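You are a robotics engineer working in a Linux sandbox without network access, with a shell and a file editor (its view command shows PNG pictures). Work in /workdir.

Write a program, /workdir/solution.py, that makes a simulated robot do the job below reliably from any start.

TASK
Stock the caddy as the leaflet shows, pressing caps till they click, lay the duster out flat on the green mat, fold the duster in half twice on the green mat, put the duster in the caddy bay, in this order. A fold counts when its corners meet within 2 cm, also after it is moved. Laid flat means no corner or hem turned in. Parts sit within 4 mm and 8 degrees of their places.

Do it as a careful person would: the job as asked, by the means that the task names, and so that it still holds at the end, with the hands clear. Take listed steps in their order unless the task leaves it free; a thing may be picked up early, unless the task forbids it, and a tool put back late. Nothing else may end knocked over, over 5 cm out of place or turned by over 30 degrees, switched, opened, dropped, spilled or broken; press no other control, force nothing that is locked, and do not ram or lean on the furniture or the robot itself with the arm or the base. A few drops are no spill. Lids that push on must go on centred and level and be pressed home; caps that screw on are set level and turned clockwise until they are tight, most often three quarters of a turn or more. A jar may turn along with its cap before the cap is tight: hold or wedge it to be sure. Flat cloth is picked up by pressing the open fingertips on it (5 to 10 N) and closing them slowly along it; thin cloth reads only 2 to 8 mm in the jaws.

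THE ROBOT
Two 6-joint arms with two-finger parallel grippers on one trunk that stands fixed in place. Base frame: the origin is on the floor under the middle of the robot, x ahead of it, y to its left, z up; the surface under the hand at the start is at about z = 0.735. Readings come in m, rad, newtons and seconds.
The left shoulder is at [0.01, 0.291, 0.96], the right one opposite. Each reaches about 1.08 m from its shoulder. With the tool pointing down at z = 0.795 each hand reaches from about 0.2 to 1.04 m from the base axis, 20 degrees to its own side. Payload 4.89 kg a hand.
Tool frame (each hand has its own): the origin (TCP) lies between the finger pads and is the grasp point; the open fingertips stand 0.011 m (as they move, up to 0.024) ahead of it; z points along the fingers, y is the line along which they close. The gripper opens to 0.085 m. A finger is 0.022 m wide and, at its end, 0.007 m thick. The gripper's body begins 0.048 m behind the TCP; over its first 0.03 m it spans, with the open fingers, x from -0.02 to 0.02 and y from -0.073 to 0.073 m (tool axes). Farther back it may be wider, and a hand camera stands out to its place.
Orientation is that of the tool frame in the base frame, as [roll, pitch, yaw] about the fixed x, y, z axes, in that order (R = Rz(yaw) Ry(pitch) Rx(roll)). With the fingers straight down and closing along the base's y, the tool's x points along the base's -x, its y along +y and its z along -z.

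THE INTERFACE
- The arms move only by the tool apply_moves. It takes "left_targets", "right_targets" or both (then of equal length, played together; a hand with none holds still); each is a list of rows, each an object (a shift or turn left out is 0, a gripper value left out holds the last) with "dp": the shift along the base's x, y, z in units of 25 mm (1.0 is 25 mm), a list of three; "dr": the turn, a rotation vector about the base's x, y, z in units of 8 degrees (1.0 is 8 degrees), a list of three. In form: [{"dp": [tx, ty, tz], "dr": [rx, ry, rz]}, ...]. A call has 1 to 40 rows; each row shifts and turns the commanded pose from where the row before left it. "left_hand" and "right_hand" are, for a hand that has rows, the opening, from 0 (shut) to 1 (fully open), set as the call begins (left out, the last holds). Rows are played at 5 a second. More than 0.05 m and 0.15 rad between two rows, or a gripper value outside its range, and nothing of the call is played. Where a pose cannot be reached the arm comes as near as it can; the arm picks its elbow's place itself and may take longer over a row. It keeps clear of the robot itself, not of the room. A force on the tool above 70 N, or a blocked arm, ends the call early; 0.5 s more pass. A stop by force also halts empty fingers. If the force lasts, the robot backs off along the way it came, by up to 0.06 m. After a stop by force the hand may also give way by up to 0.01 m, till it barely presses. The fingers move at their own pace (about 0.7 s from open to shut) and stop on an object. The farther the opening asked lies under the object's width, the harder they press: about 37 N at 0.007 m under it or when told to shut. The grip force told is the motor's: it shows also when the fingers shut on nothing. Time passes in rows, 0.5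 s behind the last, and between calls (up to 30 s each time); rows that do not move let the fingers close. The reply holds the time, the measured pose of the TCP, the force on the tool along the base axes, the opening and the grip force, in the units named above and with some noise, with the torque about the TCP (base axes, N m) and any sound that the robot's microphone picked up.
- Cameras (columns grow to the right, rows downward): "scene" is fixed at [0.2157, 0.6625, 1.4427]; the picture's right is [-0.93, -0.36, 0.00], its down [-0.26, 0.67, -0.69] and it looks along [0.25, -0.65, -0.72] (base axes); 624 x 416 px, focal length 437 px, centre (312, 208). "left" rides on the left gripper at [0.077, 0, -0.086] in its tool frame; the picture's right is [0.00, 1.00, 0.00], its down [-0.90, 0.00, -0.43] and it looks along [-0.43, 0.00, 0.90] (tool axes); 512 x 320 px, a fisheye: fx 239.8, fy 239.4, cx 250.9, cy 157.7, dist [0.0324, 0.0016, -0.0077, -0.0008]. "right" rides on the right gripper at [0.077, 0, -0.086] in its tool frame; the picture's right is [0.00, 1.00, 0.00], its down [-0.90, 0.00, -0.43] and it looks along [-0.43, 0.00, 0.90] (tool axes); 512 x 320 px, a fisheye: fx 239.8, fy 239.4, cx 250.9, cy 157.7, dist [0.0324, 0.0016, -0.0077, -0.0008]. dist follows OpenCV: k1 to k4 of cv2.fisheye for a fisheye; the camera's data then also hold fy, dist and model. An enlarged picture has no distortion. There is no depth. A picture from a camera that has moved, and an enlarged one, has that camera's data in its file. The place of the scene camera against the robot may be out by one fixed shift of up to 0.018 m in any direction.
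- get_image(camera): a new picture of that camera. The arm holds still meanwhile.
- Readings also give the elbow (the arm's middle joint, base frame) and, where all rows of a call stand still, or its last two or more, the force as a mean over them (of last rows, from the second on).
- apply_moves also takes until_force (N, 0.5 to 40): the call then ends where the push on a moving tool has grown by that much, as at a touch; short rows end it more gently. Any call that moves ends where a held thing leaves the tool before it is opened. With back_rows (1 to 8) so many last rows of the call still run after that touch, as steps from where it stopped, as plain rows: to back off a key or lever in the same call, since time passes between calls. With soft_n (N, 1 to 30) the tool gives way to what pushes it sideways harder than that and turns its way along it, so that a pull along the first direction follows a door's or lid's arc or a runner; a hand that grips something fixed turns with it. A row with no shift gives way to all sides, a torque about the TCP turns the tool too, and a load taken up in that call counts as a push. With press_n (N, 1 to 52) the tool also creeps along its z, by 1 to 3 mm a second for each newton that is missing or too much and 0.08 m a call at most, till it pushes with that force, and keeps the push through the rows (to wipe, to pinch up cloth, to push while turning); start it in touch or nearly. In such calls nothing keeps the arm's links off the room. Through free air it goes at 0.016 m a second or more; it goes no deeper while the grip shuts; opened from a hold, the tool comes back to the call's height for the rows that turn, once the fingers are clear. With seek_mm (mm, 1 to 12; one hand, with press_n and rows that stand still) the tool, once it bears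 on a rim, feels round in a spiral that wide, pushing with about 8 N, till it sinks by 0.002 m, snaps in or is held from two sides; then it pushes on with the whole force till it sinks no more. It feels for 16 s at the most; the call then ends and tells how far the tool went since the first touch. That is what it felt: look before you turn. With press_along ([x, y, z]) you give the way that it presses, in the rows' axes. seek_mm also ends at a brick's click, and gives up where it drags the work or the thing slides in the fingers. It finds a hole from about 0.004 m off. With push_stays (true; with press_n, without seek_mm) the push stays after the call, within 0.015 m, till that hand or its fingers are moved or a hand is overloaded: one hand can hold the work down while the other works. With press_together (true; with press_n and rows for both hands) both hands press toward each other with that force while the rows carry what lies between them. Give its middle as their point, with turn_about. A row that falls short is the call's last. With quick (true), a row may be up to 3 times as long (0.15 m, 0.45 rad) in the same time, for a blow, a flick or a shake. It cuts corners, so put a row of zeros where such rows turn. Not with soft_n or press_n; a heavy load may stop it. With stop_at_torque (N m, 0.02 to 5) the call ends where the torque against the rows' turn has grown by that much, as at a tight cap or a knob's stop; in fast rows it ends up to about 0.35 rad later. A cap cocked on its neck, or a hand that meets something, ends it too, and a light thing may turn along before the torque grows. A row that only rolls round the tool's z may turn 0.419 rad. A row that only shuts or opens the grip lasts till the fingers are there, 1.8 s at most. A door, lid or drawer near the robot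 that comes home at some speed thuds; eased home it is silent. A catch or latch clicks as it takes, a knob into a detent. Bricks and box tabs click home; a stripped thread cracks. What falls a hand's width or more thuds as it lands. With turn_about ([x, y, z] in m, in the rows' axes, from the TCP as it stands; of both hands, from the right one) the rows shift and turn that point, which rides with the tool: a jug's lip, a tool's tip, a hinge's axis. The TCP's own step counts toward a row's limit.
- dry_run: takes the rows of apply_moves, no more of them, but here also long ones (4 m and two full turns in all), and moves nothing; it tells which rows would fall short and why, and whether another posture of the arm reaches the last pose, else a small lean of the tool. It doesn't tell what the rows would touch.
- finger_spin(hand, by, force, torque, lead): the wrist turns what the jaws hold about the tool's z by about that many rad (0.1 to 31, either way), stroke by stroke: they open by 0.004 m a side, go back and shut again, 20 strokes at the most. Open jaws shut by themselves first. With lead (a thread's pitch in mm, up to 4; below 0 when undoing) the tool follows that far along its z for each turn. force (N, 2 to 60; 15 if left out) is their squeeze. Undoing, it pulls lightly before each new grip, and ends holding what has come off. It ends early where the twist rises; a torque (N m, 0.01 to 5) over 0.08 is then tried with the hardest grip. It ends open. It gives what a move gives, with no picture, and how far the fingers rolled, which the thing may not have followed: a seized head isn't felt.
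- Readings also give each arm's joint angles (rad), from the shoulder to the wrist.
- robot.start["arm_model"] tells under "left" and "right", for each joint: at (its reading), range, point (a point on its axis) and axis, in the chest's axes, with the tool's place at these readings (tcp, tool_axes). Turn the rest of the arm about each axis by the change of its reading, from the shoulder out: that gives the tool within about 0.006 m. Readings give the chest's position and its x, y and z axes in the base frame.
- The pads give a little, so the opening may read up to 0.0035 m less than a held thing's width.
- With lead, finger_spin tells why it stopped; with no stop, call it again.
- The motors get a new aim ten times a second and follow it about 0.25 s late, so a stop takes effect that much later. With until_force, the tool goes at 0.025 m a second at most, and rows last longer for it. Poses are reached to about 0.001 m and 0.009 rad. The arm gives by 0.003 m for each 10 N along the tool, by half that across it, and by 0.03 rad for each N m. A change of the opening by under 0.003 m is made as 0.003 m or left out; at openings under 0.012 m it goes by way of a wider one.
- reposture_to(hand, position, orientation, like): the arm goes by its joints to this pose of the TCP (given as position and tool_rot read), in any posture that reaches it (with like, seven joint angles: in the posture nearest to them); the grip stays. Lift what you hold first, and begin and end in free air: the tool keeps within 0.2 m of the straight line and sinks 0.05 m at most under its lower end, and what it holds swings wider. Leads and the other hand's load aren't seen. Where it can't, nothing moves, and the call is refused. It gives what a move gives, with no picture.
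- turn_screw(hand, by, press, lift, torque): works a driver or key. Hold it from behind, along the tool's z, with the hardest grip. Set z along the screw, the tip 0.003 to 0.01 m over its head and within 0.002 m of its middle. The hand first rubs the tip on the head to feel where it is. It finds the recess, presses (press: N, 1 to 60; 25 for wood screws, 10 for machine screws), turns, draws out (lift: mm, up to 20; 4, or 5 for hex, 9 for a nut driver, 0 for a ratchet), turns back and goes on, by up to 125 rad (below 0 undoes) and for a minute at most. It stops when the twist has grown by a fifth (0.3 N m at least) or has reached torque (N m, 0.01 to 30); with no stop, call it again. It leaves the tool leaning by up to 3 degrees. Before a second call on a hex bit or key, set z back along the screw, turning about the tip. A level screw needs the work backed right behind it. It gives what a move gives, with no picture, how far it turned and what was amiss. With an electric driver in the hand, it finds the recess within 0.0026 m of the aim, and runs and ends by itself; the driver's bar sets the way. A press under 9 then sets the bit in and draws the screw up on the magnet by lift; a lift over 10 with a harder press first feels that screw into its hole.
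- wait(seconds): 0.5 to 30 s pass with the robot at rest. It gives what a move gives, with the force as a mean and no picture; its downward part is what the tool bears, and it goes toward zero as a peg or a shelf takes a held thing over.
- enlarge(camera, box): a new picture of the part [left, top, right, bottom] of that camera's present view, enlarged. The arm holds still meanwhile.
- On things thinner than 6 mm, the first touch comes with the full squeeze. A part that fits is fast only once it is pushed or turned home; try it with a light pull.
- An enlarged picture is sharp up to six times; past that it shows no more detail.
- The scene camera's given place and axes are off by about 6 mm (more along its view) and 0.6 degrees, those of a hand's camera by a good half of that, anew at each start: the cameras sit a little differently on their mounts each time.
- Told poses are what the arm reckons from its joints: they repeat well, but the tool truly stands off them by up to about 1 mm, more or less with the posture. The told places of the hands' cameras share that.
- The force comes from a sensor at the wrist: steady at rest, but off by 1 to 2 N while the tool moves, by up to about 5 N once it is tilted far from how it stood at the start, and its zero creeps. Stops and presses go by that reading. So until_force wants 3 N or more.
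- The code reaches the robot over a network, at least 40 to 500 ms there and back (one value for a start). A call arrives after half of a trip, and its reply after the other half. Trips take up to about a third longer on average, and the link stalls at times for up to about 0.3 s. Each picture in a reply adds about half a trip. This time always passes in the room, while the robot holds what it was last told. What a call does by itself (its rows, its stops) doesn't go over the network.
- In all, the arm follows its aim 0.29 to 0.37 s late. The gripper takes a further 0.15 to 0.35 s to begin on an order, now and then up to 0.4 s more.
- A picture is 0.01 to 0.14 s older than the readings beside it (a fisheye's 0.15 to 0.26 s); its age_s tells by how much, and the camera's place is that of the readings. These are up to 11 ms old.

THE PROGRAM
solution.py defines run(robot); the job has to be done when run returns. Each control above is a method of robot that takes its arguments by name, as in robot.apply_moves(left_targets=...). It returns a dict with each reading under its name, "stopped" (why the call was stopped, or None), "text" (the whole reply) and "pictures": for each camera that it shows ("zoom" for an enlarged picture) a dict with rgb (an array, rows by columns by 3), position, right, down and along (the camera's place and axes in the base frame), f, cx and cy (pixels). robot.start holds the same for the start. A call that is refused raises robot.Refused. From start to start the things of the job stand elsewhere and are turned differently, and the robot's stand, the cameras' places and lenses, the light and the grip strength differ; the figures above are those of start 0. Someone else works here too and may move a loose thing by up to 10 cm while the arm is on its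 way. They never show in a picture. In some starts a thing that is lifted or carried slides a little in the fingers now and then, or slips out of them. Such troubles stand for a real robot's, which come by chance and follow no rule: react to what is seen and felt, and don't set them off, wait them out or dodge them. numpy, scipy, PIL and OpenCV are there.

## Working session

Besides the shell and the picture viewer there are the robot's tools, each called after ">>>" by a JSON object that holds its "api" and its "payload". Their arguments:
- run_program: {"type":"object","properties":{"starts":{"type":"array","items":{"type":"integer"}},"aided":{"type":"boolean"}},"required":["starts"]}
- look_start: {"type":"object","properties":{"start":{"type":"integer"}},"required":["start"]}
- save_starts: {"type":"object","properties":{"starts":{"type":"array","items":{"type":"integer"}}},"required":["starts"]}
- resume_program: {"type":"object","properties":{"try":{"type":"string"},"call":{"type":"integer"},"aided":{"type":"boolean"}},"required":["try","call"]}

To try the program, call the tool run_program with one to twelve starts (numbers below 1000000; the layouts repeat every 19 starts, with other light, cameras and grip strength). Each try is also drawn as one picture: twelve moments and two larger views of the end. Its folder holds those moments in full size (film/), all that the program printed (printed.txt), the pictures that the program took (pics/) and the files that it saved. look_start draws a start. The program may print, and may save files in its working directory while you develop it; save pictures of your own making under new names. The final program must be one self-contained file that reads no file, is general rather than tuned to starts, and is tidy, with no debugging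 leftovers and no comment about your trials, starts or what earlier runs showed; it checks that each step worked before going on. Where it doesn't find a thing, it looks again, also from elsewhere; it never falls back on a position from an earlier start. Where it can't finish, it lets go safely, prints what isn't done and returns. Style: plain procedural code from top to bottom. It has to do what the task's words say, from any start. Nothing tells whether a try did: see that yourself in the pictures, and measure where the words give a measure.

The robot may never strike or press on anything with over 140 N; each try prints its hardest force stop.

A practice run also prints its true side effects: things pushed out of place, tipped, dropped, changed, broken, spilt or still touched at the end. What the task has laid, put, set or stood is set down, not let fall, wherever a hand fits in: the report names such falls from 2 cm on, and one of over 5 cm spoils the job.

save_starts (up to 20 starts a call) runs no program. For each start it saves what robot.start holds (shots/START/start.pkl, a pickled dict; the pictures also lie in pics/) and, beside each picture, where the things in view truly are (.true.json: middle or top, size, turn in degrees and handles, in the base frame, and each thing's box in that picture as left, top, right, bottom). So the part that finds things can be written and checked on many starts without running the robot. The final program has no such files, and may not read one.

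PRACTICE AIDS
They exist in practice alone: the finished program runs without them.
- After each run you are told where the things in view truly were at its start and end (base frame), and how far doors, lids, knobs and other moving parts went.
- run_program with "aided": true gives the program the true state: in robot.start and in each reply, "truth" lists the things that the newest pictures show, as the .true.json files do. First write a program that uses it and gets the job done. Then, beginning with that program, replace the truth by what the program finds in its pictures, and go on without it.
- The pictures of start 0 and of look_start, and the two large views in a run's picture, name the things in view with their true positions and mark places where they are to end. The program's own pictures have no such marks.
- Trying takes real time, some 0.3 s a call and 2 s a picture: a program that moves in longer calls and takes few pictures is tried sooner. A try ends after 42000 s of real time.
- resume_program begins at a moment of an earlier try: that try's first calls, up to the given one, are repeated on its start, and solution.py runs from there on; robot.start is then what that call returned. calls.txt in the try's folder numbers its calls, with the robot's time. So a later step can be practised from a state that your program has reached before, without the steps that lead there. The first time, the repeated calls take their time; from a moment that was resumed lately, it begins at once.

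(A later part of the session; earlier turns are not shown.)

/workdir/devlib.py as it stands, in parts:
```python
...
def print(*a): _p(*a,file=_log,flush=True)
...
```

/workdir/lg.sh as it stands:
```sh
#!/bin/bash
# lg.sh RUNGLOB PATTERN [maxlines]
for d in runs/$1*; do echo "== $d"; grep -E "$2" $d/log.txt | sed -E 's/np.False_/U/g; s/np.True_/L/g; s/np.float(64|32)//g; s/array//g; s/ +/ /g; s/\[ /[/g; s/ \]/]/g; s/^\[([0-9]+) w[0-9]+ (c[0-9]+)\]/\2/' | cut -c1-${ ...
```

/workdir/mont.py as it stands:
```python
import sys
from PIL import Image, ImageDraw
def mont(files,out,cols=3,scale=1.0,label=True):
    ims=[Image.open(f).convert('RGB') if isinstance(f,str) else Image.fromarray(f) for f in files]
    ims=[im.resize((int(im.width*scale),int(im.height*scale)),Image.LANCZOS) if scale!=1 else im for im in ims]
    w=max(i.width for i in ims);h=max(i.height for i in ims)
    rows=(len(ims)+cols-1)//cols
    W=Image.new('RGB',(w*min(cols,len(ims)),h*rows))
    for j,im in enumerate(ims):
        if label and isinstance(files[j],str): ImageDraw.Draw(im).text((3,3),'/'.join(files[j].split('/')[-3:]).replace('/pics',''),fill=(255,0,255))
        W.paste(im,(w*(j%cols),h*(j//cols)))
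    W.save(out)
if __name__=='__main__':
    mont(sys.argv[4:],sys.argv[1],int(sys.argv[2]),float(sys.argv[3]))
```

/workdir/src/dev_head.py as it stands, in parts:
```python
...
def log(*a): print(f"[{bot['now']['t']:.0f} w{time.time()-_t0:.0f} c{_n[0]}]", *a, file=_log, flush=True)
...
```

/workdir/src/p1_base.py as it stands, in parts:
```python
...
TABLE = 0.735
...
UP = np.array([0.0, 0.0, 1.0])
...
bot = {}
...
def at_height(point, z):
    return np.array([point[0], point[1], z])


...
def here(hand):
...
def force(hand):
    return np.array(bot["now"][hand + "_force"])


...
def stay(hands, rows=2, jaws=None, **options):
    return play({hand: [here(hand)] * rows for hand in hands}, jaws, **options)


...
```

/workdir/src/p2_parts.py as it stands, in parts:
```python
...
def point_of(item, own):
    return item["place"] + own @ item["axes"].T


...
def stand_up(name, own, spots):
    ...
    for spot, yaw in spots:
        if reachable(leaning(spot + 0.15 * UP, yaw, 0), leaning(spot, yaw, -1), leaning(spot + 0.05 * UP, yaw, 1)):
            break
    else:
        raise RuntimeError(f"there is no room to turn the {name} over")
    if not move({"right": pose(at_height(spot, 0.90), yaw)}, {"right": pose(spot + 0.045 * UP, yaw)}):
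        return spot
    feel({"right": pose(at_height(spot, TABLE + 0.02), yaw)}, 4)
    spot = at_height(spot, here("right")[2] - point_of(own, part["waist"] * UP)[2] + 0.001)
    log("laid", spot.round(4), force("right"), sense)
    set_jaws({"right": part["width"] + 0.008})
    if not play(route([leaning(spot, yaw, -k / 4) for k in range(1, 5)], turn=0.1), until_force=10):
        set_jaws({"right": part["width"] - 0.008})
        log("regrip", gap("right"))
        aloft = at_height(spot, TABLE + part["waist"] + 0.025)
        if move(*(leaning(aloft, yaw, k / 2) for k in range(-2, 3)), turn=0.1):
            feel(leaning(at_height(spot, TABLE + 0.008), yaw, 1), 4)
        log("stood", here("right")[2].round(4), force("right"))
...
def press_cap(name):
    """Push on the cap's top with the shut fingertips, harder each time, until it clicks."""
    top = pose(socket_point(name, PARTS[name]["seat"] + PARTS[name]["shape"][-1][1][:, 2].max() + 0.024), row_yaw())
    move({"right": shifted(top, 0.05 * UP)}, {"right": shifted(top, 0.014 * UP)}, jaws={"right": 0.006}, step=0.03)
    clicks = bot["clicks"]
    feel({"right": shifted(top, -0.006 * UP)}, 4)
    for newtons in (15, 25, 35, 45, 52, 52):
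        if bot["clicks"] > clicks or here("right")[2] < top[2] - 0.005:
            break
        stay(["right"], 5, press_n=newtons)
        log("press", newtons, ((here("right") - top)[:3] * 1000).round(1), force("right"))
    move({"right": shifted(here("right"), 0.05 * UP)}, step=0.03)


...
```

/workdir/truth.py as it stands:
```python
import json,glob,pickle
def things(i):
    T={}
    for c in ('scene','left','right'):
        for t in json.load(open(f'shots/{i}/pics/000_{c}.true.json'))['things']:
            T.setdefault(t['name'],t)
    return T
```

>>> {"api": "run_program", "payload": {"starts": [0,7,16,2], "aided": true}}

```text
start 0: the program ran to its end; ended at 451 s after 327 calls; force stops 0; side effects: none; picture: runs/018_start0/film.png
truly, at the start (base frame, m): cleaning caddy middle [0.417, -0.156, 0.748], turned -88.0 degrees; cleaner bottle middle [0.706, -0.31, 0.779], turned -120.0 degrees; swab tube middle [0.391, -0.35, 0.77], turned -94.0 degrees; dusting brush middle [0.513, -0.306, 0.775], turned -5.0 degrees; air blower middle [0.398, -0.481, 0.787], turned 50.0 degrees; bottle cap middle [0.591, -0.359, 0.747], turned 0.0 degrees; tube cap middle [0.521, -0.357, 0.745], turned -156.0 degrees; brush cap middle [0.323, -0.324, 0.749], turned 140.0 degrees; duster middle [0.694, -0.178, 0.755], its own corners [[0.612, -0.231, 0.739], [0.607, -0.146, 0.741], [0.744, -0.201, 0.755], [0.746, -0.27, 0.736]], 21% lying open; green mat top [0.458, 0.171, 0.737], turned -86.0 degrees; caddy bay top [0.393, -0.156, 0.741], turned -88.0 degrees; radio housing middle [0.563, -0.574, 0.795], turned -86.0 degrees; short antenna middle [0.628, -0.499, 0.784], turned 94.0 degrees; channel knob middle [0.46, -0.531, 0.745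], turned 94.0 degrees; antenna holder middle [0.628, -0.499, 0.747], turned -86.0 degrees; volume knob middle [0.435, -0.612, 0.743], turned 94.0 degrees
truly, at the end (base frame, m): cleaning caddy middle [0.418, -0.156, 0.748], turned -88.0 degrees; cleaner bottle middle [0.516, -0.078, 0.785], turned -83.0 degrees; swab tube middle [0.518, -0.126, 0.776], turned -13.0 degrees; dusting brush middle [0.519, -0.17, 0.781], turned 158.0 degrees; air blower middle [0.52, -0.22, 0.793], turned 174.0 degrees; bottle cap middle [0.516, -0.078, 0.826], turned 53.0 degrees; tube cap middle [0.518, -0.126, 0.807], turned -159.0 degrees; brush cap middle [0.519, -0.17, 0.807], turned 92.0 degrees; duster middle [0.694, -0.178, 0.755], its own corners [[0.612, -0.231, 0.739], [0.607, -0.146, 0.741], [0.744, -0.201, 0.755], [0.746, -0.27, 0.736]], 21% lying open; green mat top [0.458, 0.171, 0.737], turned -86.0 degrees; caddy bay top [0.393, -0.157, 0.741], turned -88.0 degrees; red tape gun middle [0.407, 0.482, 0.764], turned 14.0 degrees; short antenna middle [0.628, -0.499, 0.784], turned 94.0 degrees; spares carton right top flap middle [0.468, 0.703, 0.74], turned to -0.0 degrees (shut 90.0, open 0.0); spares carton right wall middle [0.378, 0.697, 0.74], turned to 2.0 degrees (shut 90.0, open 0.0); spares carton back top flap middle [0.47, 0.738, 0.747], turned to 0.0 degrees (shut 90.0, open 0.0)
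truly, parts that move: spares carton right top flap turns from 90 (shut) to 0 (open) degrees: -0 at the start, -0 to -0 on the way, -0 at the end; spares carton right wall turns from 90 (shut) to 0 (open) degrees: 2 at the start, 2 to 2 on the way, 2 at the end; spares carton back top flap turns from 90 (shut) to 0 (open) degrees: 0 at the start, 0 to 0 on the way, 0 at the end; spares carton back wall turns from 90 (shut) to 0 (open) degrees: 178 at the start, 178 to 178 on the way, 178 at the end

start 7: the program ran to its end; ended at 769 s after 516 calls; force stops 0; side effects: none; picture: runs/018_start7/film.png
truly, at the start (base frame, m): cleaning caddy middle [0.384, -0.002, 0.749], turned -139.0 degrees; cleaner bottle middle [0.674, -0.213, 0.779], turned -175.0 degrees; swab tube middle [0.334, -0.25, 0.77], turned 103.0 degrees; dusting brush middle [0.44, -0.383, 0.775], turned 88.0 degrees; air blower middle [0.49, -0.305, 0.787], turned -16.0 degrees; bottle cap middle [0.261, -0.252, 0.747], turned 122.0 degrees; tube cap middle [0.351, -0.376, 0.745], turned 124.0 degrees; brush cap middle [0.694, -0.37, 0.749], turned 123.0 degrees; duster middle [0.668, -0.136, 0.751], its own corners [[0.597, -0.162, 0.736], [0.562, -0.099, 0.748], [0.751, -0.135, 0.736], [0.731, -0.206, 0.736]], 27% lying open; green mat top [0.455, 0.22, 0.737], turned -91.0 degrees; caddy bay top [0.368, 0.016, 0.742], turned -139.0 degrees; short antenna middle [0.564, -0.463, 0.784], turned 89.0 degrees; antenna holder middle [0.564, -0.463, 0.747], turned -91.0 degrees; radio housing middle [0.493, -0.531, 0.795], turned -91.0 degrees; leaflet middle [0.787, 0.184, 0.868], turned -90.0 degrees; channel knob middle [0.394, -0.479, 0.745], turned 89.0 degrees
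truly, at the end (base frame, m): cleaning caddy middle [0.384, -0.002, 0.749], turned -139.0 degrees; cleaner bottle middle [0.507, -0.029, 0.785], turned 121.0 degrees; swab tube middle [0.471, -0.061, 0.776], turned 137.0 degrees; dusting brush middle [0.438, -0.09, 0.781], turned 132.0 degrees; air blower middle [0.4, -0.122, 0.793], turned 27.0 degrees; bottle cap middle [0.507, -0.03, 0.826], turned 153.0 degrees; tube cap middle [0.471, -0.061, 0.809], turned -177.0 degrees; brush cap middle [0.438, -0.09, 0.807], turned 135.0 degrees; duster middle [0.668, -0.136, 0.751], its own corners [[0.597, -0.162, 0.736], [0.562, -0.099, 0.748], [0.751, -0.135, 0.736], [0.731, -0.206, 0.736]], 27% lying open; green mat top [0.455, 0.22, 0.737], turned -91.0 degrees; caddy bay top [0.368, 0.016, 0.742], turned -139.0 degrees; red tape gun middle [0.432, 0.535, 0.764], turned 9.0 degrees; spares carton right wall middle [0.423, 0.751, 0.74], turned to 2.0 degrees (shut 90.0, open 0.0); spares carton right top flap middle [0.512, 0.749, 0.74], turned to -0.0 degrees (shut 90.0, open 0.0); spares carton back wall middle [0.423, 0.786, 0.747], turned to 178.0 degrees (shut 90.0, open 0.0); spares carton back top flap middle [0.517, 0.784, 0.747], turned to 0.0 degrees (shut 90.0, open 0.0)
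truly, parts that move: spares carton right wall turns from 90 (shut) to 0 (open) degrees: 2 at the start, 2 to 2 on the way, 2 at the end; spares carton right top flap turns from 90 (shut) to 0 (open) degrees: -0 at the start, -0 to -0 on the way, -0 at the end; spares carton back wall turns from 90 (shut) to 0 (open) degrees: 178 at the start, 178 to 178 on the way, 178 at the end; spares carton back top flap turns from 90 (shut) to 0 (open) degrees: 0 at the start, 0 to 0 on the way, 0 at the end

start 16: the program ran to its end; ended at 479 s after 379 calls; force stops 0; side effects: none; picture: runs/018_start16/film.png
truly, at the start (base frame, m): cleaning caddy middle [0.445, -0.045, 0.749], turned -131.0 degrees; cleaner bottle middle [0.32, -0.412, 0.779], turned -7.0 degrees; swab tube middle [0.314, -0.276, 0.77], turned 110.0 degrees; dusting brush middle [0.401, -0.341, 0.775], turned -1.0 degrees; air blower middle [0.781, -0.395, 0.787], turned 36.0 degrees; bottle cap middle [0.494, -0.422, 0.747], turned -166.0 degrees; tube cap middle [0.39, -0.429, 0.745], turned 147.0 degrees; brush cap middle [0.514, -0.288, 0.749], turned -146.0 degrees; duster middle [0.692, -0.175, 0.754], its own corners [[0.586, -0.208, 0.748], [0.606, -0.134, 0.751], [0.77, -0.174, 0.736], [0.746, -0.242, 0.738]], 23% lying open; green mat top [0.533, 0.199, 0.737], turned -95.0 degrees; caddy bay top [0.427, -0.029, 0.742], turned -131.0 degrees; short antenna middle [0.596, -0.49, 0.784], turned 85.0 degrees; radio housing middle [0.52, -0.553, 0.795], turned -95.0 degrees; antenna holder middle [0.596, -0.49, 0.747], turned -95.0 degrees; channel knob middle [0.425, -0.495, 0.745], turned 85.0 degrees; volume knob middle [0.388, -0.571, 0.743], turned 85.0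 degrees
truly, at the end (base frame, m): cleaning caddy middle [0.446, -0.045, 0.749], turned -131.0 degrees; cleaner bottle middle [0.571, -0.054, 0.785], turned 73.0 degrees; swab tube middle [0.54, -0.091, 0.776], turned 145.0 degrees; dusting brush middle [0.511, -0.124, 0.781], turned 59.0 degrees; air blower middle [0.477, -0.161, 0.793], turned 94.0 degrees; bottle cap middle [0.571, -0.054, 0.826], turned 3.0 degrees; tube cap middle [0.54, -0.091, 0.807], turned -116.0 degrees; brush cap middle [0.511, -0.124, 0.807], turned 170.0 degrees; duster middle [0.692, -0.175, 0.754], its own corners [[0.586, -0.208, 0.748], [0.606, -0.134, 0.751], [0.77, -0.174, 0.736], [0.746, -0.242, 0.738]], 23% lying open; green mat top [0.533, 0.199, 0.737], turned -95.0 degrees; caddy bay top [0.427, -0.029, 0.742], turned -131.0 degrees; red tape gun middle [0.53, 0.514, 0.764], turned 5.0 degrees; spares carton right bottom flap middle [0.446, 0.739, 0.74], turned to -0.0 degrees (shut 90.0, open 0.0); spares carton right wall middle [0.536, 0.73, 0.74], turned to 2.0 degrees (shut 90.0, open 0.0); spares carton back bottom flap middle [0.446, 0.774, 0.747], turned to 0.0 degrees (shut 90.0, open 0.0); spares carton back wall middle [0.539, 0.765, 0.747], turned to 178.0 degrees (shut 90.0, open 0.0)
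truly, parts that move: spares carton right bottom flap turns from 90 (shut) to 0 (open) degrees: -0 at the start, -0 to -0 on the way, -0 at the end; spares carton right wall turns from 90 (shut) to 0 (open) degrees: 2 at the start, 2 to 2 on the way, 2 at the end; spares carton back bottom flap turns from 90 (shut) to 0 (open) degrees: 0 at the start, 0 to 0 on the way, 0 at the end; spares carton back wall turns from 90 (shut) to 0 (open) degrees: 178 at the start, 178 to 178 on the way, 178 at the end

start 2: the program ran to its end; ended at 374 s after 304 calls; force stops 0; side effects: none; picture: runs/018_start2/film.png
truly, at the start (base frame, m): cleaning caddy middle [0.475, -0.072, 0.749], turned 140.0 degrees; cleaner bottle middle [0.577, -0.262, 0.779], turned 0.0 degrees; swab tube middle [0.833, -0.131, 0.77], turned 77.0 degrees; dusting brush middle [0.528, -0.29, 0.775], turned 178.0 degrees; air blower middle [0.412, -0.404, 0.787], turned 27.0 degrees; bottle cap middle [0.669, -0.326, 0.747], turned -144.0 degrees; tube cap middle [0.627, -0.388, 0.745], turned 21.0 degrees; brush cap middle [0.844, -0.256, 0.749], turned -104.0 degrees; duster middle [0.736, -0.087, 0.755], its own corners [[0.677, -0.132, 0.736], [0.651, -0.062, 0.756], [0.822, -0.056, 0.736], [0.803, -0.14, 0.743]], 23% lying open; green mat top [0.515, 0.222, 0.737], turned -85.0 degrees; caddy bay top [0.49, -0.053, 0.742], turned 140.0 degrees; leaflet middle [0.847, 0.241, 0.868], turned -86.0 degrees; channel knob middle [0.537, -0.479, 0.745], turned 95.0 degrees; short antenna middle [0.704, -0.443, 0.784], turned 95.0 degrees; radio housing middle [0.641, -0.519, 0.795], turned -85.0 degrees; antenna holder middle [0.704, -0.443, 0.747], turned -85.0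 degrees
truly, at the end (base frame, m): cleaning caddy middle [0.475, -0.072, 0.749], turned 140.0 degrees; cleaner bottle middle [0.467, -0.197, 0.785], turned 84.0 degrees; swab tube middle [0.431, -0.166, 0.776], turned -100.0 degrees; dusting brush middle [0.397, -0.138, 0.781], turned 137.0 degrees; air blower middle [0.358, -0.106, 0.793], turned 6.0 degrees; bottle cap middle [0.466, -0.197, 0.826], turned -81.0 degrees; tube cap middle [0.43, -0.166, 0.807], turned -9.0 degrees; brush cap middle [0.397, -0.138, 0.807], turned 157.0 degrees; duster middle [0.736, -0.087, 0.755], its own corners [[0.677, -0.132, 0.736], [0.651, -0.062, 0.756], [0.822, -0.056, 0.736], [0.803, -0.14, 0.743]], 23% lying open; green mat top [0.515, 0.222, 0.737], turned -85.0 degrees; caddy bay top [0.49, -0.053, 0.742], turned 140.0 degrees; red tape gun middle [0.455, 0.532, 0.764], turned 15.0 degrees; spares carton right wall middle [0.42, 0.745, 0.74], turned to 2.0 degrees (shut 90.0, open 0.0); spares carton right top flap middle [0.51, 0.754, 0.74], turned to -0.0 degrees (shut 90.0, open 0.0); spares carton back wall middle [0.417, 0.781, 0.747], turned to 178.0 degrees (shut 90.0, open 0.0); spares carton back top flap middle [0.51, 0.789, 0.747], turned to 0.0 degrees (shut 90.0, open 0.0)
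truly, parts that move: spares carton right wall turns from 90 (shut) to 0 (open) degrees: 2 at the start, 2 to 2 on the way, 2 at the end; spares carton right top flap turns from 90 (shut) to 0 (open) degrees: -0 at the start, -0 to -0 on the way, -0 at the end; spares carton back wall turns from 90 (shut) to 0 (open) degrees: 178 at the start, 178 to 178 on the way, 178 at the end; spares carton back top flap turns from 90 (shut) to 0 (open) degrees: 0 at the start, 0 to 0 on the way, 0 at the end; spares carton right bottom flap turns from 90 (shut) to 0 (open) degrees: -0 at the start, -0 to -0 on the way, -0 at the end
```

```bash
cd /workdir && W=130 ./lg.sh 018_start7 'press|CLICK|STOP|thud|placed|spots|touch|ease' 44; ./lg.sh 018_start0 'hold |T held|STOP|CLICK' 30;  ./lg.sh 018_start16 'STOP|CLICK|spots'; ./lg.sh 018_start2 'STOP|CLICK|spots'
```

```text
== runs/018_start7
c53 touch [-0.2 0.3 3.8] [0.1 0. 0.5]
c54 ease [-0.4 0. 3.7] [1.3 0.7 7.2]
c62 T placed bottle [-0.2 1. 44.6] 1
c109 touch [0.6 -0.1 1.8] [-0.4 -0.6 0.6]
c119 press 15 [0.3 0.8 1.8] [-3.1 -1.2 14.2]
c120 press 25 [0.9 0.8 1.4] [-5. -2.6 25.3]
c121 press 35 [0.5 0.7 0.7] [-7.5 -2.7 34.9]
c123 CLICKS 1
c124 T placed bottle cap [0.6 0.3 85.6] 1
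c147 touch [0. -0. 13.9] [0. 0.5 0.1]
c148 ease [-0.1 0.1 4.2] [-0.2 0. 0.]
c149 ease [0.1 -0. 0.7] [-0.6 -0.6 9.5]
c157 T placed tube [0.7 0.8 35.5] 1
c200 touch [-0.1 0.3 1.] [-0.2 -0.5 2.1]
c210 CLICKS 1
c211 T placed tube cap [0.4 0.5 68.5] 1
c234 touch [0.3 0.7 0.4] [-0.2 0.3 0.6]
c242 T placed brush [-0.7 1.3 40.4] 1
c259 spots [((0.15), ([0.38, -0.34, 0.76]), (-1.0)), ((0.31), ([0.38, -0.31, 0.76]), (1.5))]
c263 spots [((0.01), ([0.51, 0.18, 0.76]), (-0.5)), ((0.01), ([0.51, 0.18, 0.76]), (-1.0))]
c279 STOP stopped in row 5 (right hand): the held thing left the tool; the commanded pose is now the measured one
c299 spots [((0.09), ([0.65, -0.31, 0.76]), (0.5)), ((0.1), ([0.62, -0.34, 0.76]), (-1.0))]
c303 spots [((0.02), ([0.42, 0.27, 0.76]), (0.5)), ((0.02), ([0.45, 0.27, 0.76]), (0.5))]
c342 spots [((0.15), ([0.38, -0.34, 0.76]), (-1.0)), ((0.31), ([0.38, -0.31, 0.76]), (1.5))]
c346 spots [((0.01), ([0.51, 0.18, 0.76]), (-0.5)), ((0.01), ([0.51, 0.18, 0.76]), (-1.0))]
c379 spots [((0.09), ([0.65, -0.31, 0.76]), (0.5)), ((0.1), ([0.62, -0.34, 0.76]), (-1.0))]
c383 spots [((0.02), ([0.42, 0.27, 0.76]), (0.5)), ((0.02), ([0.45, 0.27, 0.76]), (0.5))]
c422 spots [((0.15), ([0.38, -0.34, 0.76]), (-1.0)), ((0.31), ([0.38, -0.31, 0.76]), (1.5))]
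c426 spots [((0.01), ([0.51, 0.18, 0.76]), (-0.5)), ((0.01), ([0.51, 0.18, 0.76]), (-1.0))]
c468 touch [0.4 -0.2 8.2] [-0.4 0.3 -0.7]
c469 ease [0.9 0.3 0.8] [-1.4 0.2 9.5]
c479 press 15 [0.6 0.7 2.2] [-1.2 -0.4 14.9]
c480 press 25 [0.9 1.2 1.1] [-2.5 -0.8 24.9]
c481 CLICKS 1
c482 T placed brush cap [0.5 0.9 66.4] 1
c505 touch [0.1 0.3 15.2] [-0.1 0.2 -0.7]
c506 ease [-1. -0.4 13.3] [-1.5 -0.5 4.3]
c507 ease [-2.2 -0.9 8.7] [-0.2 0.3 -0.6]
c508 ease [-1.9 -1. -0.9] [-1.6 -1. 9.8]
c516 T placed blower [0. 1.6 52.3] 1
== runs/018_start0
c51 hold 0.7 0.74 [-0. -0. -1.4] 0.0 0.0327
c51 hold 0.7 0.75 [-0.4 -0. -1.7] -1.4 0.0327
c51 T held [0.2 -0.4 0.2] 0
c82 hold 0.84 0.87 [0. -0. -1.7] 0.0 0.0264
c82 hold 0.84 0.87 [1.7 -0. -3.8] 6.1 0.0264
c82 T held [0.7 -0.7 -0.3] 0
c96 CLICKS 1
c118 hold 0.83 0.85 [-0. -0. -1.1] 0.0 0.0276
c118 hold 0.83 0.86 [-0.4 -0. -1.] -1.1 0.0276
c118 T held [-0.2 -0.2 0.5] 0
c150 hold 0.89 0.9 [-0. 0. -0.9] 0.0 0.0303
c150 hold 0.89 0.91 [2.4 0. -4.7] 8.2 0.0303
c150 T held [1.3 -0. -0.2] 0
c163 CLICKS 1
c185 hold 0.68 0.68 [0. -0. 0.] 0.0 0.0207
c185 hold 0.68 0.68 [-0.2 -0. 0.3] -0.3 0.0207
c185 T held [0.8 0.5 -0.8] 0
c260 hold 0.88 0.88 [0. -0. -1.] 0.0 0.0276
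c260 hold 0.88 0.89 [-0.7 -0. -0.2] -2.5 0.0276
c260 T held [0.6 -0.6 -0.2] 0
c275 CLICKS 1
c317 hold 0.85 0.85 [-0. -0. -0.8] 0.0 0.0372
c317 hold 0.85 0.85 [0. -0. -0.9] 0.0 0.0372
c317 T held [0.3 0.2 -0.1] 0
== runs/018_start16
c156 CLICKS 1
c231 CLICKS 1
c280 spots [((0.02), ([0.41, -0.34, 0.76]), (-1.0)), ((0.02), ([0.41, -0.37, 0.76]), (-0.5))]
c336 CLICKS 1
== runs/018_start2
c96 CLICKS 1
c166 CLICKS 1
c217 spots [((0.01), ([0.59, -0.28, 0.76]), (0.5)), ((0.01), ([0.59, -0.31, 0.76]), (0.5))]
c272 CLICKS 1
```

```bash
cd /workdir && grep -E "c(19[7-9]|20[0-9]|21[01])\]" runs/018_start7/log.txt | cut -c1-170; W=150 ./lg.sh 018_start7 'c(2[6-9][0-9]|3[0-5][0-9])\]' 60 | grep -v spots; sed -n 207,211p runs/018_start7/calls.txt | cut -c1-200
```

```text
[277 w422 c197] track [ 0.5 -0.1  0. ] 0.0 0.042
[277 w423 c198] hold 0.92 0.93 [ 0.  -0.   0.1] 0.0 0.0304
[277 w423 c198] hold 0.92 0.9 [  6.9   0.  -10.6] 24.1 0.0304
[277 w423 c198]  T held [-0.4 -0.5  0.3] 0
[277 w423 c198]  T caddy [-0.6  0.1] 0.5
[282 w431 c200] touch [-0.1  0.3  1. ] [-0.2 -0.5  2.1]
[290 w442 c206] track [-0.3  0.5  0. ] 0.0 0.029
[290 w443 c207] in place? tube cap 0.9 [ 1.2 -0.4  0. ]
[296 w450 c209] TXT heard: snap
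[299 w452 c210] CLICKS 1
[299 w453 c211]  T placed tube cap [ 0.4  0.5 68.5] 1
== runs/018_start7
c267 hover brush cap 0.93 yaw -1.0 0.0 crowd 1.0
c267 T err [-0.9 -0.1 0.] 90
c270 down ((0.93), ([0.3, 0. , 0.]))
c271 gripped 0.0275 22.2
c275 laid [0.51 0.18 0.75] [-0.3 -0.1 -0.2] 1
c278 regrip 0.0269
c279 STOP stopped in row 5 (right hand): the held thing left the tool; the commanded pose is now the measured one
c279 stood 0.7923 [0.3 -0.5 2.4]
c289 inspect brush cap [('brush cap', U, (0.7)), ('brush cap', L, (0.93))]
c290 DRY right hand would fall short: row 2 (row 2: joint 3 at its end (1 is at the shoulder); short by 0.023 m and 0.105 rad; no clear posture reach
c295 end 0.99 0.27
c307 hover brush cap 0.98 yaw -0.5 -0.0 crowd 0.0
c307 T err [-0.3 -0.1 -2.] 90
c310 down ((0.96), ([-0.1, -0.5, 0.]))
c311 gripped 0.0272 18.8
c313 DRY right hand would fall short: row 4, 5 (row 4: joint 3 at its end (1 is at the shoulder); short by 0.032 m and 0.175 rad; another posture of 
c314 DRY right hand would fall short: row 4, 5 (row 4: joint 3 at its end (1 is at the shoulder); short by 0.048 m and 0.262 rad; another posture of 
c315 DRY right hand would fall short: row 4 (row 4: joint 3 at its end (1 is at the shoulder); short by 0.017 m and 0.087 rad; another posture of the
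c316 DRY right hand would fall short: row 6 (row 6: the arm would meet the other arm; short by 0.009 m and 0.279 rad; no clear posture reaches the la
c317 DRY right hand would fall short: row 6 (row 6: the arm would meet the other arm; short by 0.006 m and 0.175 rad; no clear posture reaches the la
c318 DRY right hand would fall short: row 5 (row 5: joint 3 at its end (1 is at the shoulder); short by 0.029 m and 0.14 rad; another posture of the 
c321 laid [0.65 -0.31 0.7469] [0.1 -0.2 0.] 1
c333 inspect brush cap [('brush cap', U, (0.72)), ('brush cap', L, (0.92))]
c338 end 0.94 0.35
c350 hover brush cap 0.94 yaw 0.5 0.0 crowd 0.44
c350 T err [-0.6 1. 0.] 90
c353 down ((0.92), ([0.2, -0.1, 0.]))
c354 gripped 0.0269 19.3
c358 laid [0.51 0.18 0.7489] [-0.3 0.3 0.] 1
207 291.4 s enlarge
208 296.0 s apply_moves
209 297.8 s apply_moves
210 299.1 s apply_moves
211 299.4 s get_image
```

```bash
cd /workdir && W=110 ./lg.sh 018_start7 'laid|regrip|stood|gripped' 16; sed -n '321,326p;358,362p' runs/018_start7/calls.txt | cut -c1-200; ./lg.sh 018_start16 'laid|regrip|stood'; ./lg.sh 018_start2 'laid|regrip|stood';  ./lg.sh 018_start0 'laid|regrip|stood'; ls runs/018_start7/film | tr '\n' ' '
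```

```text
== runs/018_start7
c271 gripped 0.0275 22.2
c275 laid [0.51 0.18 0.75] [-0.3 -0.1 -0.2] 1
c278 regrip 0.0269
c279 stood 0.7923 [0.3 -0.5 2.4]
c311 gripped 0.0272 18.8
c321 laid [0.65 -0.31 0.7469] [0.1 -0.2 0.] 1
c354 gripped 0.0269 19.3
c358 laid [0.51 0.18 0.7489] [-0.3 0.3 0.] 1
c391 gripped 0.0264 19.1
c401 laid [0.65 -0.31 0.746] [0.4 0.4 0.1] 1
c434 gripped 0.0264 19.3
c438 laid [0.51 0.18 0.7522] [0. 0.4 -0.1] 1
c441 regrip 0.0269
c443 stood 0.7691 [-1.8 -0.7 -4.]
c461 gripped 0.0275 24.9
c498 gripped 0.0372 9.4
321 467.1 s apply_moves
322 468.8 s apply_moves
323 471.6 s apply_moves
324 473.3 s apply_moves
325 476.2 s apply_moves
326 476.6 s dry_run
358 526.6 s apply_moves
359 528.3 s apply_moves
360 530.7 s apply_moves
361 532.4 s apply_moves
362 535.2 s apply_moves
== runs/018_start16
c292 laid [0.41 -0.34 0.7495] [0.1 0.2 0.8] 1
c295 regrip 0.0273
c297 stood 0.7659 [-0.4 -1.4 -0.8]
== runs/018_start2
c229 laid [0.59 -0.28 0.7497] [0.3 -0.3 0.5] 1
c232 regrip 0.0273
c234 stood 0.7648 [0.2 -1.9 -0.6]
== runs/018_start0
c232 laid [0.53 -0.37 0.7495] [0.6 0.2 0.4] -1
c235 regrip 0.0273
c237 stood 0.7653 [-2.1 0.4 3.5]
00_0s.png 01_29s.png 02_62s.png 03_87s.png 04_123s.png 05_176s.png 06_247s.png 07_346s.png 08_483s.png 09_572s.png 10_669s.png 11_769s.png 
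```

```bash
cd /workdir && python3 - <<'E'
p='src/p2_parts.py'; s=open(p).read()
def rep(a,b,n=1):
    global s
    assert s.count(a)>=1,a
    s=s.replace(a,b) if n==0 else s.replace(a,b,n)
rep('''    spot = at_height(spot, here("right")[2] - point_of(own, part["waist"] * UP)[2] + 0.001)
''','''    spot = at_height(spot, TABLE + max(0.018, part["width"] / 2 + 0.003))
''')
rep('''    for newtons in (15, 25, 35, 45, 52, 52):
        if bot["clicks"] > clicks or here("right")[2] < top[2] - 0.005:
            break
        stay(["right"], 5, press_n=newtons)
        log("press", newtons, ((here("right") - top)[:3] * 1000).round(1), force("right"))
''','''    for newtons in (25, 35, 45, 52, 52):
        stay(["right"], 5, press_n=newtons)
        log("press", newtons, ((here("right") - top)[:3] * 1000).round(1), force("right"))
        if bot["clicks"] > clicks or here("right")[2] < top[2] - 0.005:
            break
''')
open(p,'w').write(s)
E
ls runs/011_start37 runs/011_start37/film | head -40; ls runs | tr '\n' ' '
```

```text
runs/011_start37:
calls.txt
film
film.png
log.txt
pics
plan_003.png
plan_146.png
plan_164.png
plan_183.png
printed.txt
solution.py

runs/011_start37/film:
00_0s.png
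01_20s.png
02_49s.png
03_72s.png
04_91s.png
05_112s.png
06_151s.png
07_186s.png
08_222s.png
09_257s.png
10_324s.png
11_349s.png
002_start1 003_start0 004_start0 004_start13 004_start4 005_start0 006_start0 006_start1 006_start18 006_start6 007_start0 007_start1 007_start14 007_start18 008_start0 008_start19 009_start0 009_start1 009_start18 009_start19 009_start20 009_start6 010_start6 011_start0 011_start1 011_start18 011_start19 011_start37 011_start6 012_start0 013_start10 013_start11 013_start12 013_start14 013_start15 013_start2 013_start24 013_start28 013_start3 013_start32 013_start35 013_start7 014_start0 014_start7 015_start3 016_start0 016_start10 016_start3 016_start7 017_start0 017_start10 017_start3 017_start7 018_start0 018_start16 018_start2 018_start7 
```

```bash
cd /workdir && python3 - <<'E'
from truth import things
import numpy as np
for i in range(19):
    d=things(i).get('duster')
    k=np.array(d['own_corners']); 
    dd=[np.linalg.norm(k[a]-k[b]) for a,b in ((0,1),(1,2),(2,3),(3,0))]
    print(i,np.round(dd,3),k[:,2],d['lies_open'],round(np.degrees(np.arctan2(*(k[2]-k[1])[1::-1]))))
E
python3 mont.py v/a.png 3 1.2 runs/011_start{0,1,18,19,37,6}/plan_003.png
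```

```text
0 [0.085 0.148 0.072 0.14 ] [0.739 0.741 0.755 0.736] 0.21 -22
1 [0.078 0.173 0.087 0.126] [0.736 0.756 0.736 0.743] 0.23 -1
2 [0.077 0.172 0.086 0.126] [0.736 0.756 0.736 0.743] 0.23 2
3 [0.078 0.172 0.086 0.126] [0.736 0.756 0.736 0.743] 0.23 3
4 [0.077 0.162 0.055 0.154] [0.736 0.736 0.748 0.748] 0.2 -25
5 [0.078 0.173 0.087 0.127] [0.736 0.756 0.736 0.743] 0.23 -8
6 [0.078 0.172 0.086 0.126] [0.736 0.756 0.736 0.743] 0.23 3
7 [0.073 0.193 0.074 0.141] [0.736 0.748 0.736 0.736] 0.27 -11
8 [0.078 0.173 0.087 0.126] [0.736 0.756 0.736 0.743] 0.23 -4
9 [0.074 0.133 0.087 0.116] [0.736 0.736 0.784 0.736] 0.2 -26
10 [0.078 0.173 0.087 0.127] [0.736 0.756 0.736 0.743] 0.23 -4
11 [0.066 0.132 0.09  0.122] [0.736 0.736 0.784 0.736] 0.2 -35
12 [0.069 0.147 0.076 0.11 ] [0.736 0.739 0.736 0.736] 0.2 -23
13 [0.077 0.172 0.086 0.126] [0.736 0.756 0.736 0.743] 0.23 2
14 [0.089 0.152 0.089 0.107] [0.736 0.744 0.736 0.736] 0.24 -17
15 [0.083 0.147 0.079 0.136] [0.741 0.742 0.756 0.736] 0.2 -12
16 [0.077 0.169 0.072 0.164] [0.748 0.751 0.736 0.738] 0.23 -14
17 [0.064 0.156 0.058 0.14 ] [0.736 0.744 0.736 0.738] 0.23 -25
18 [0.07  0.12  0.108 0.112] [0.736 0.743 0.796 0.736] 0.2 -17
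```

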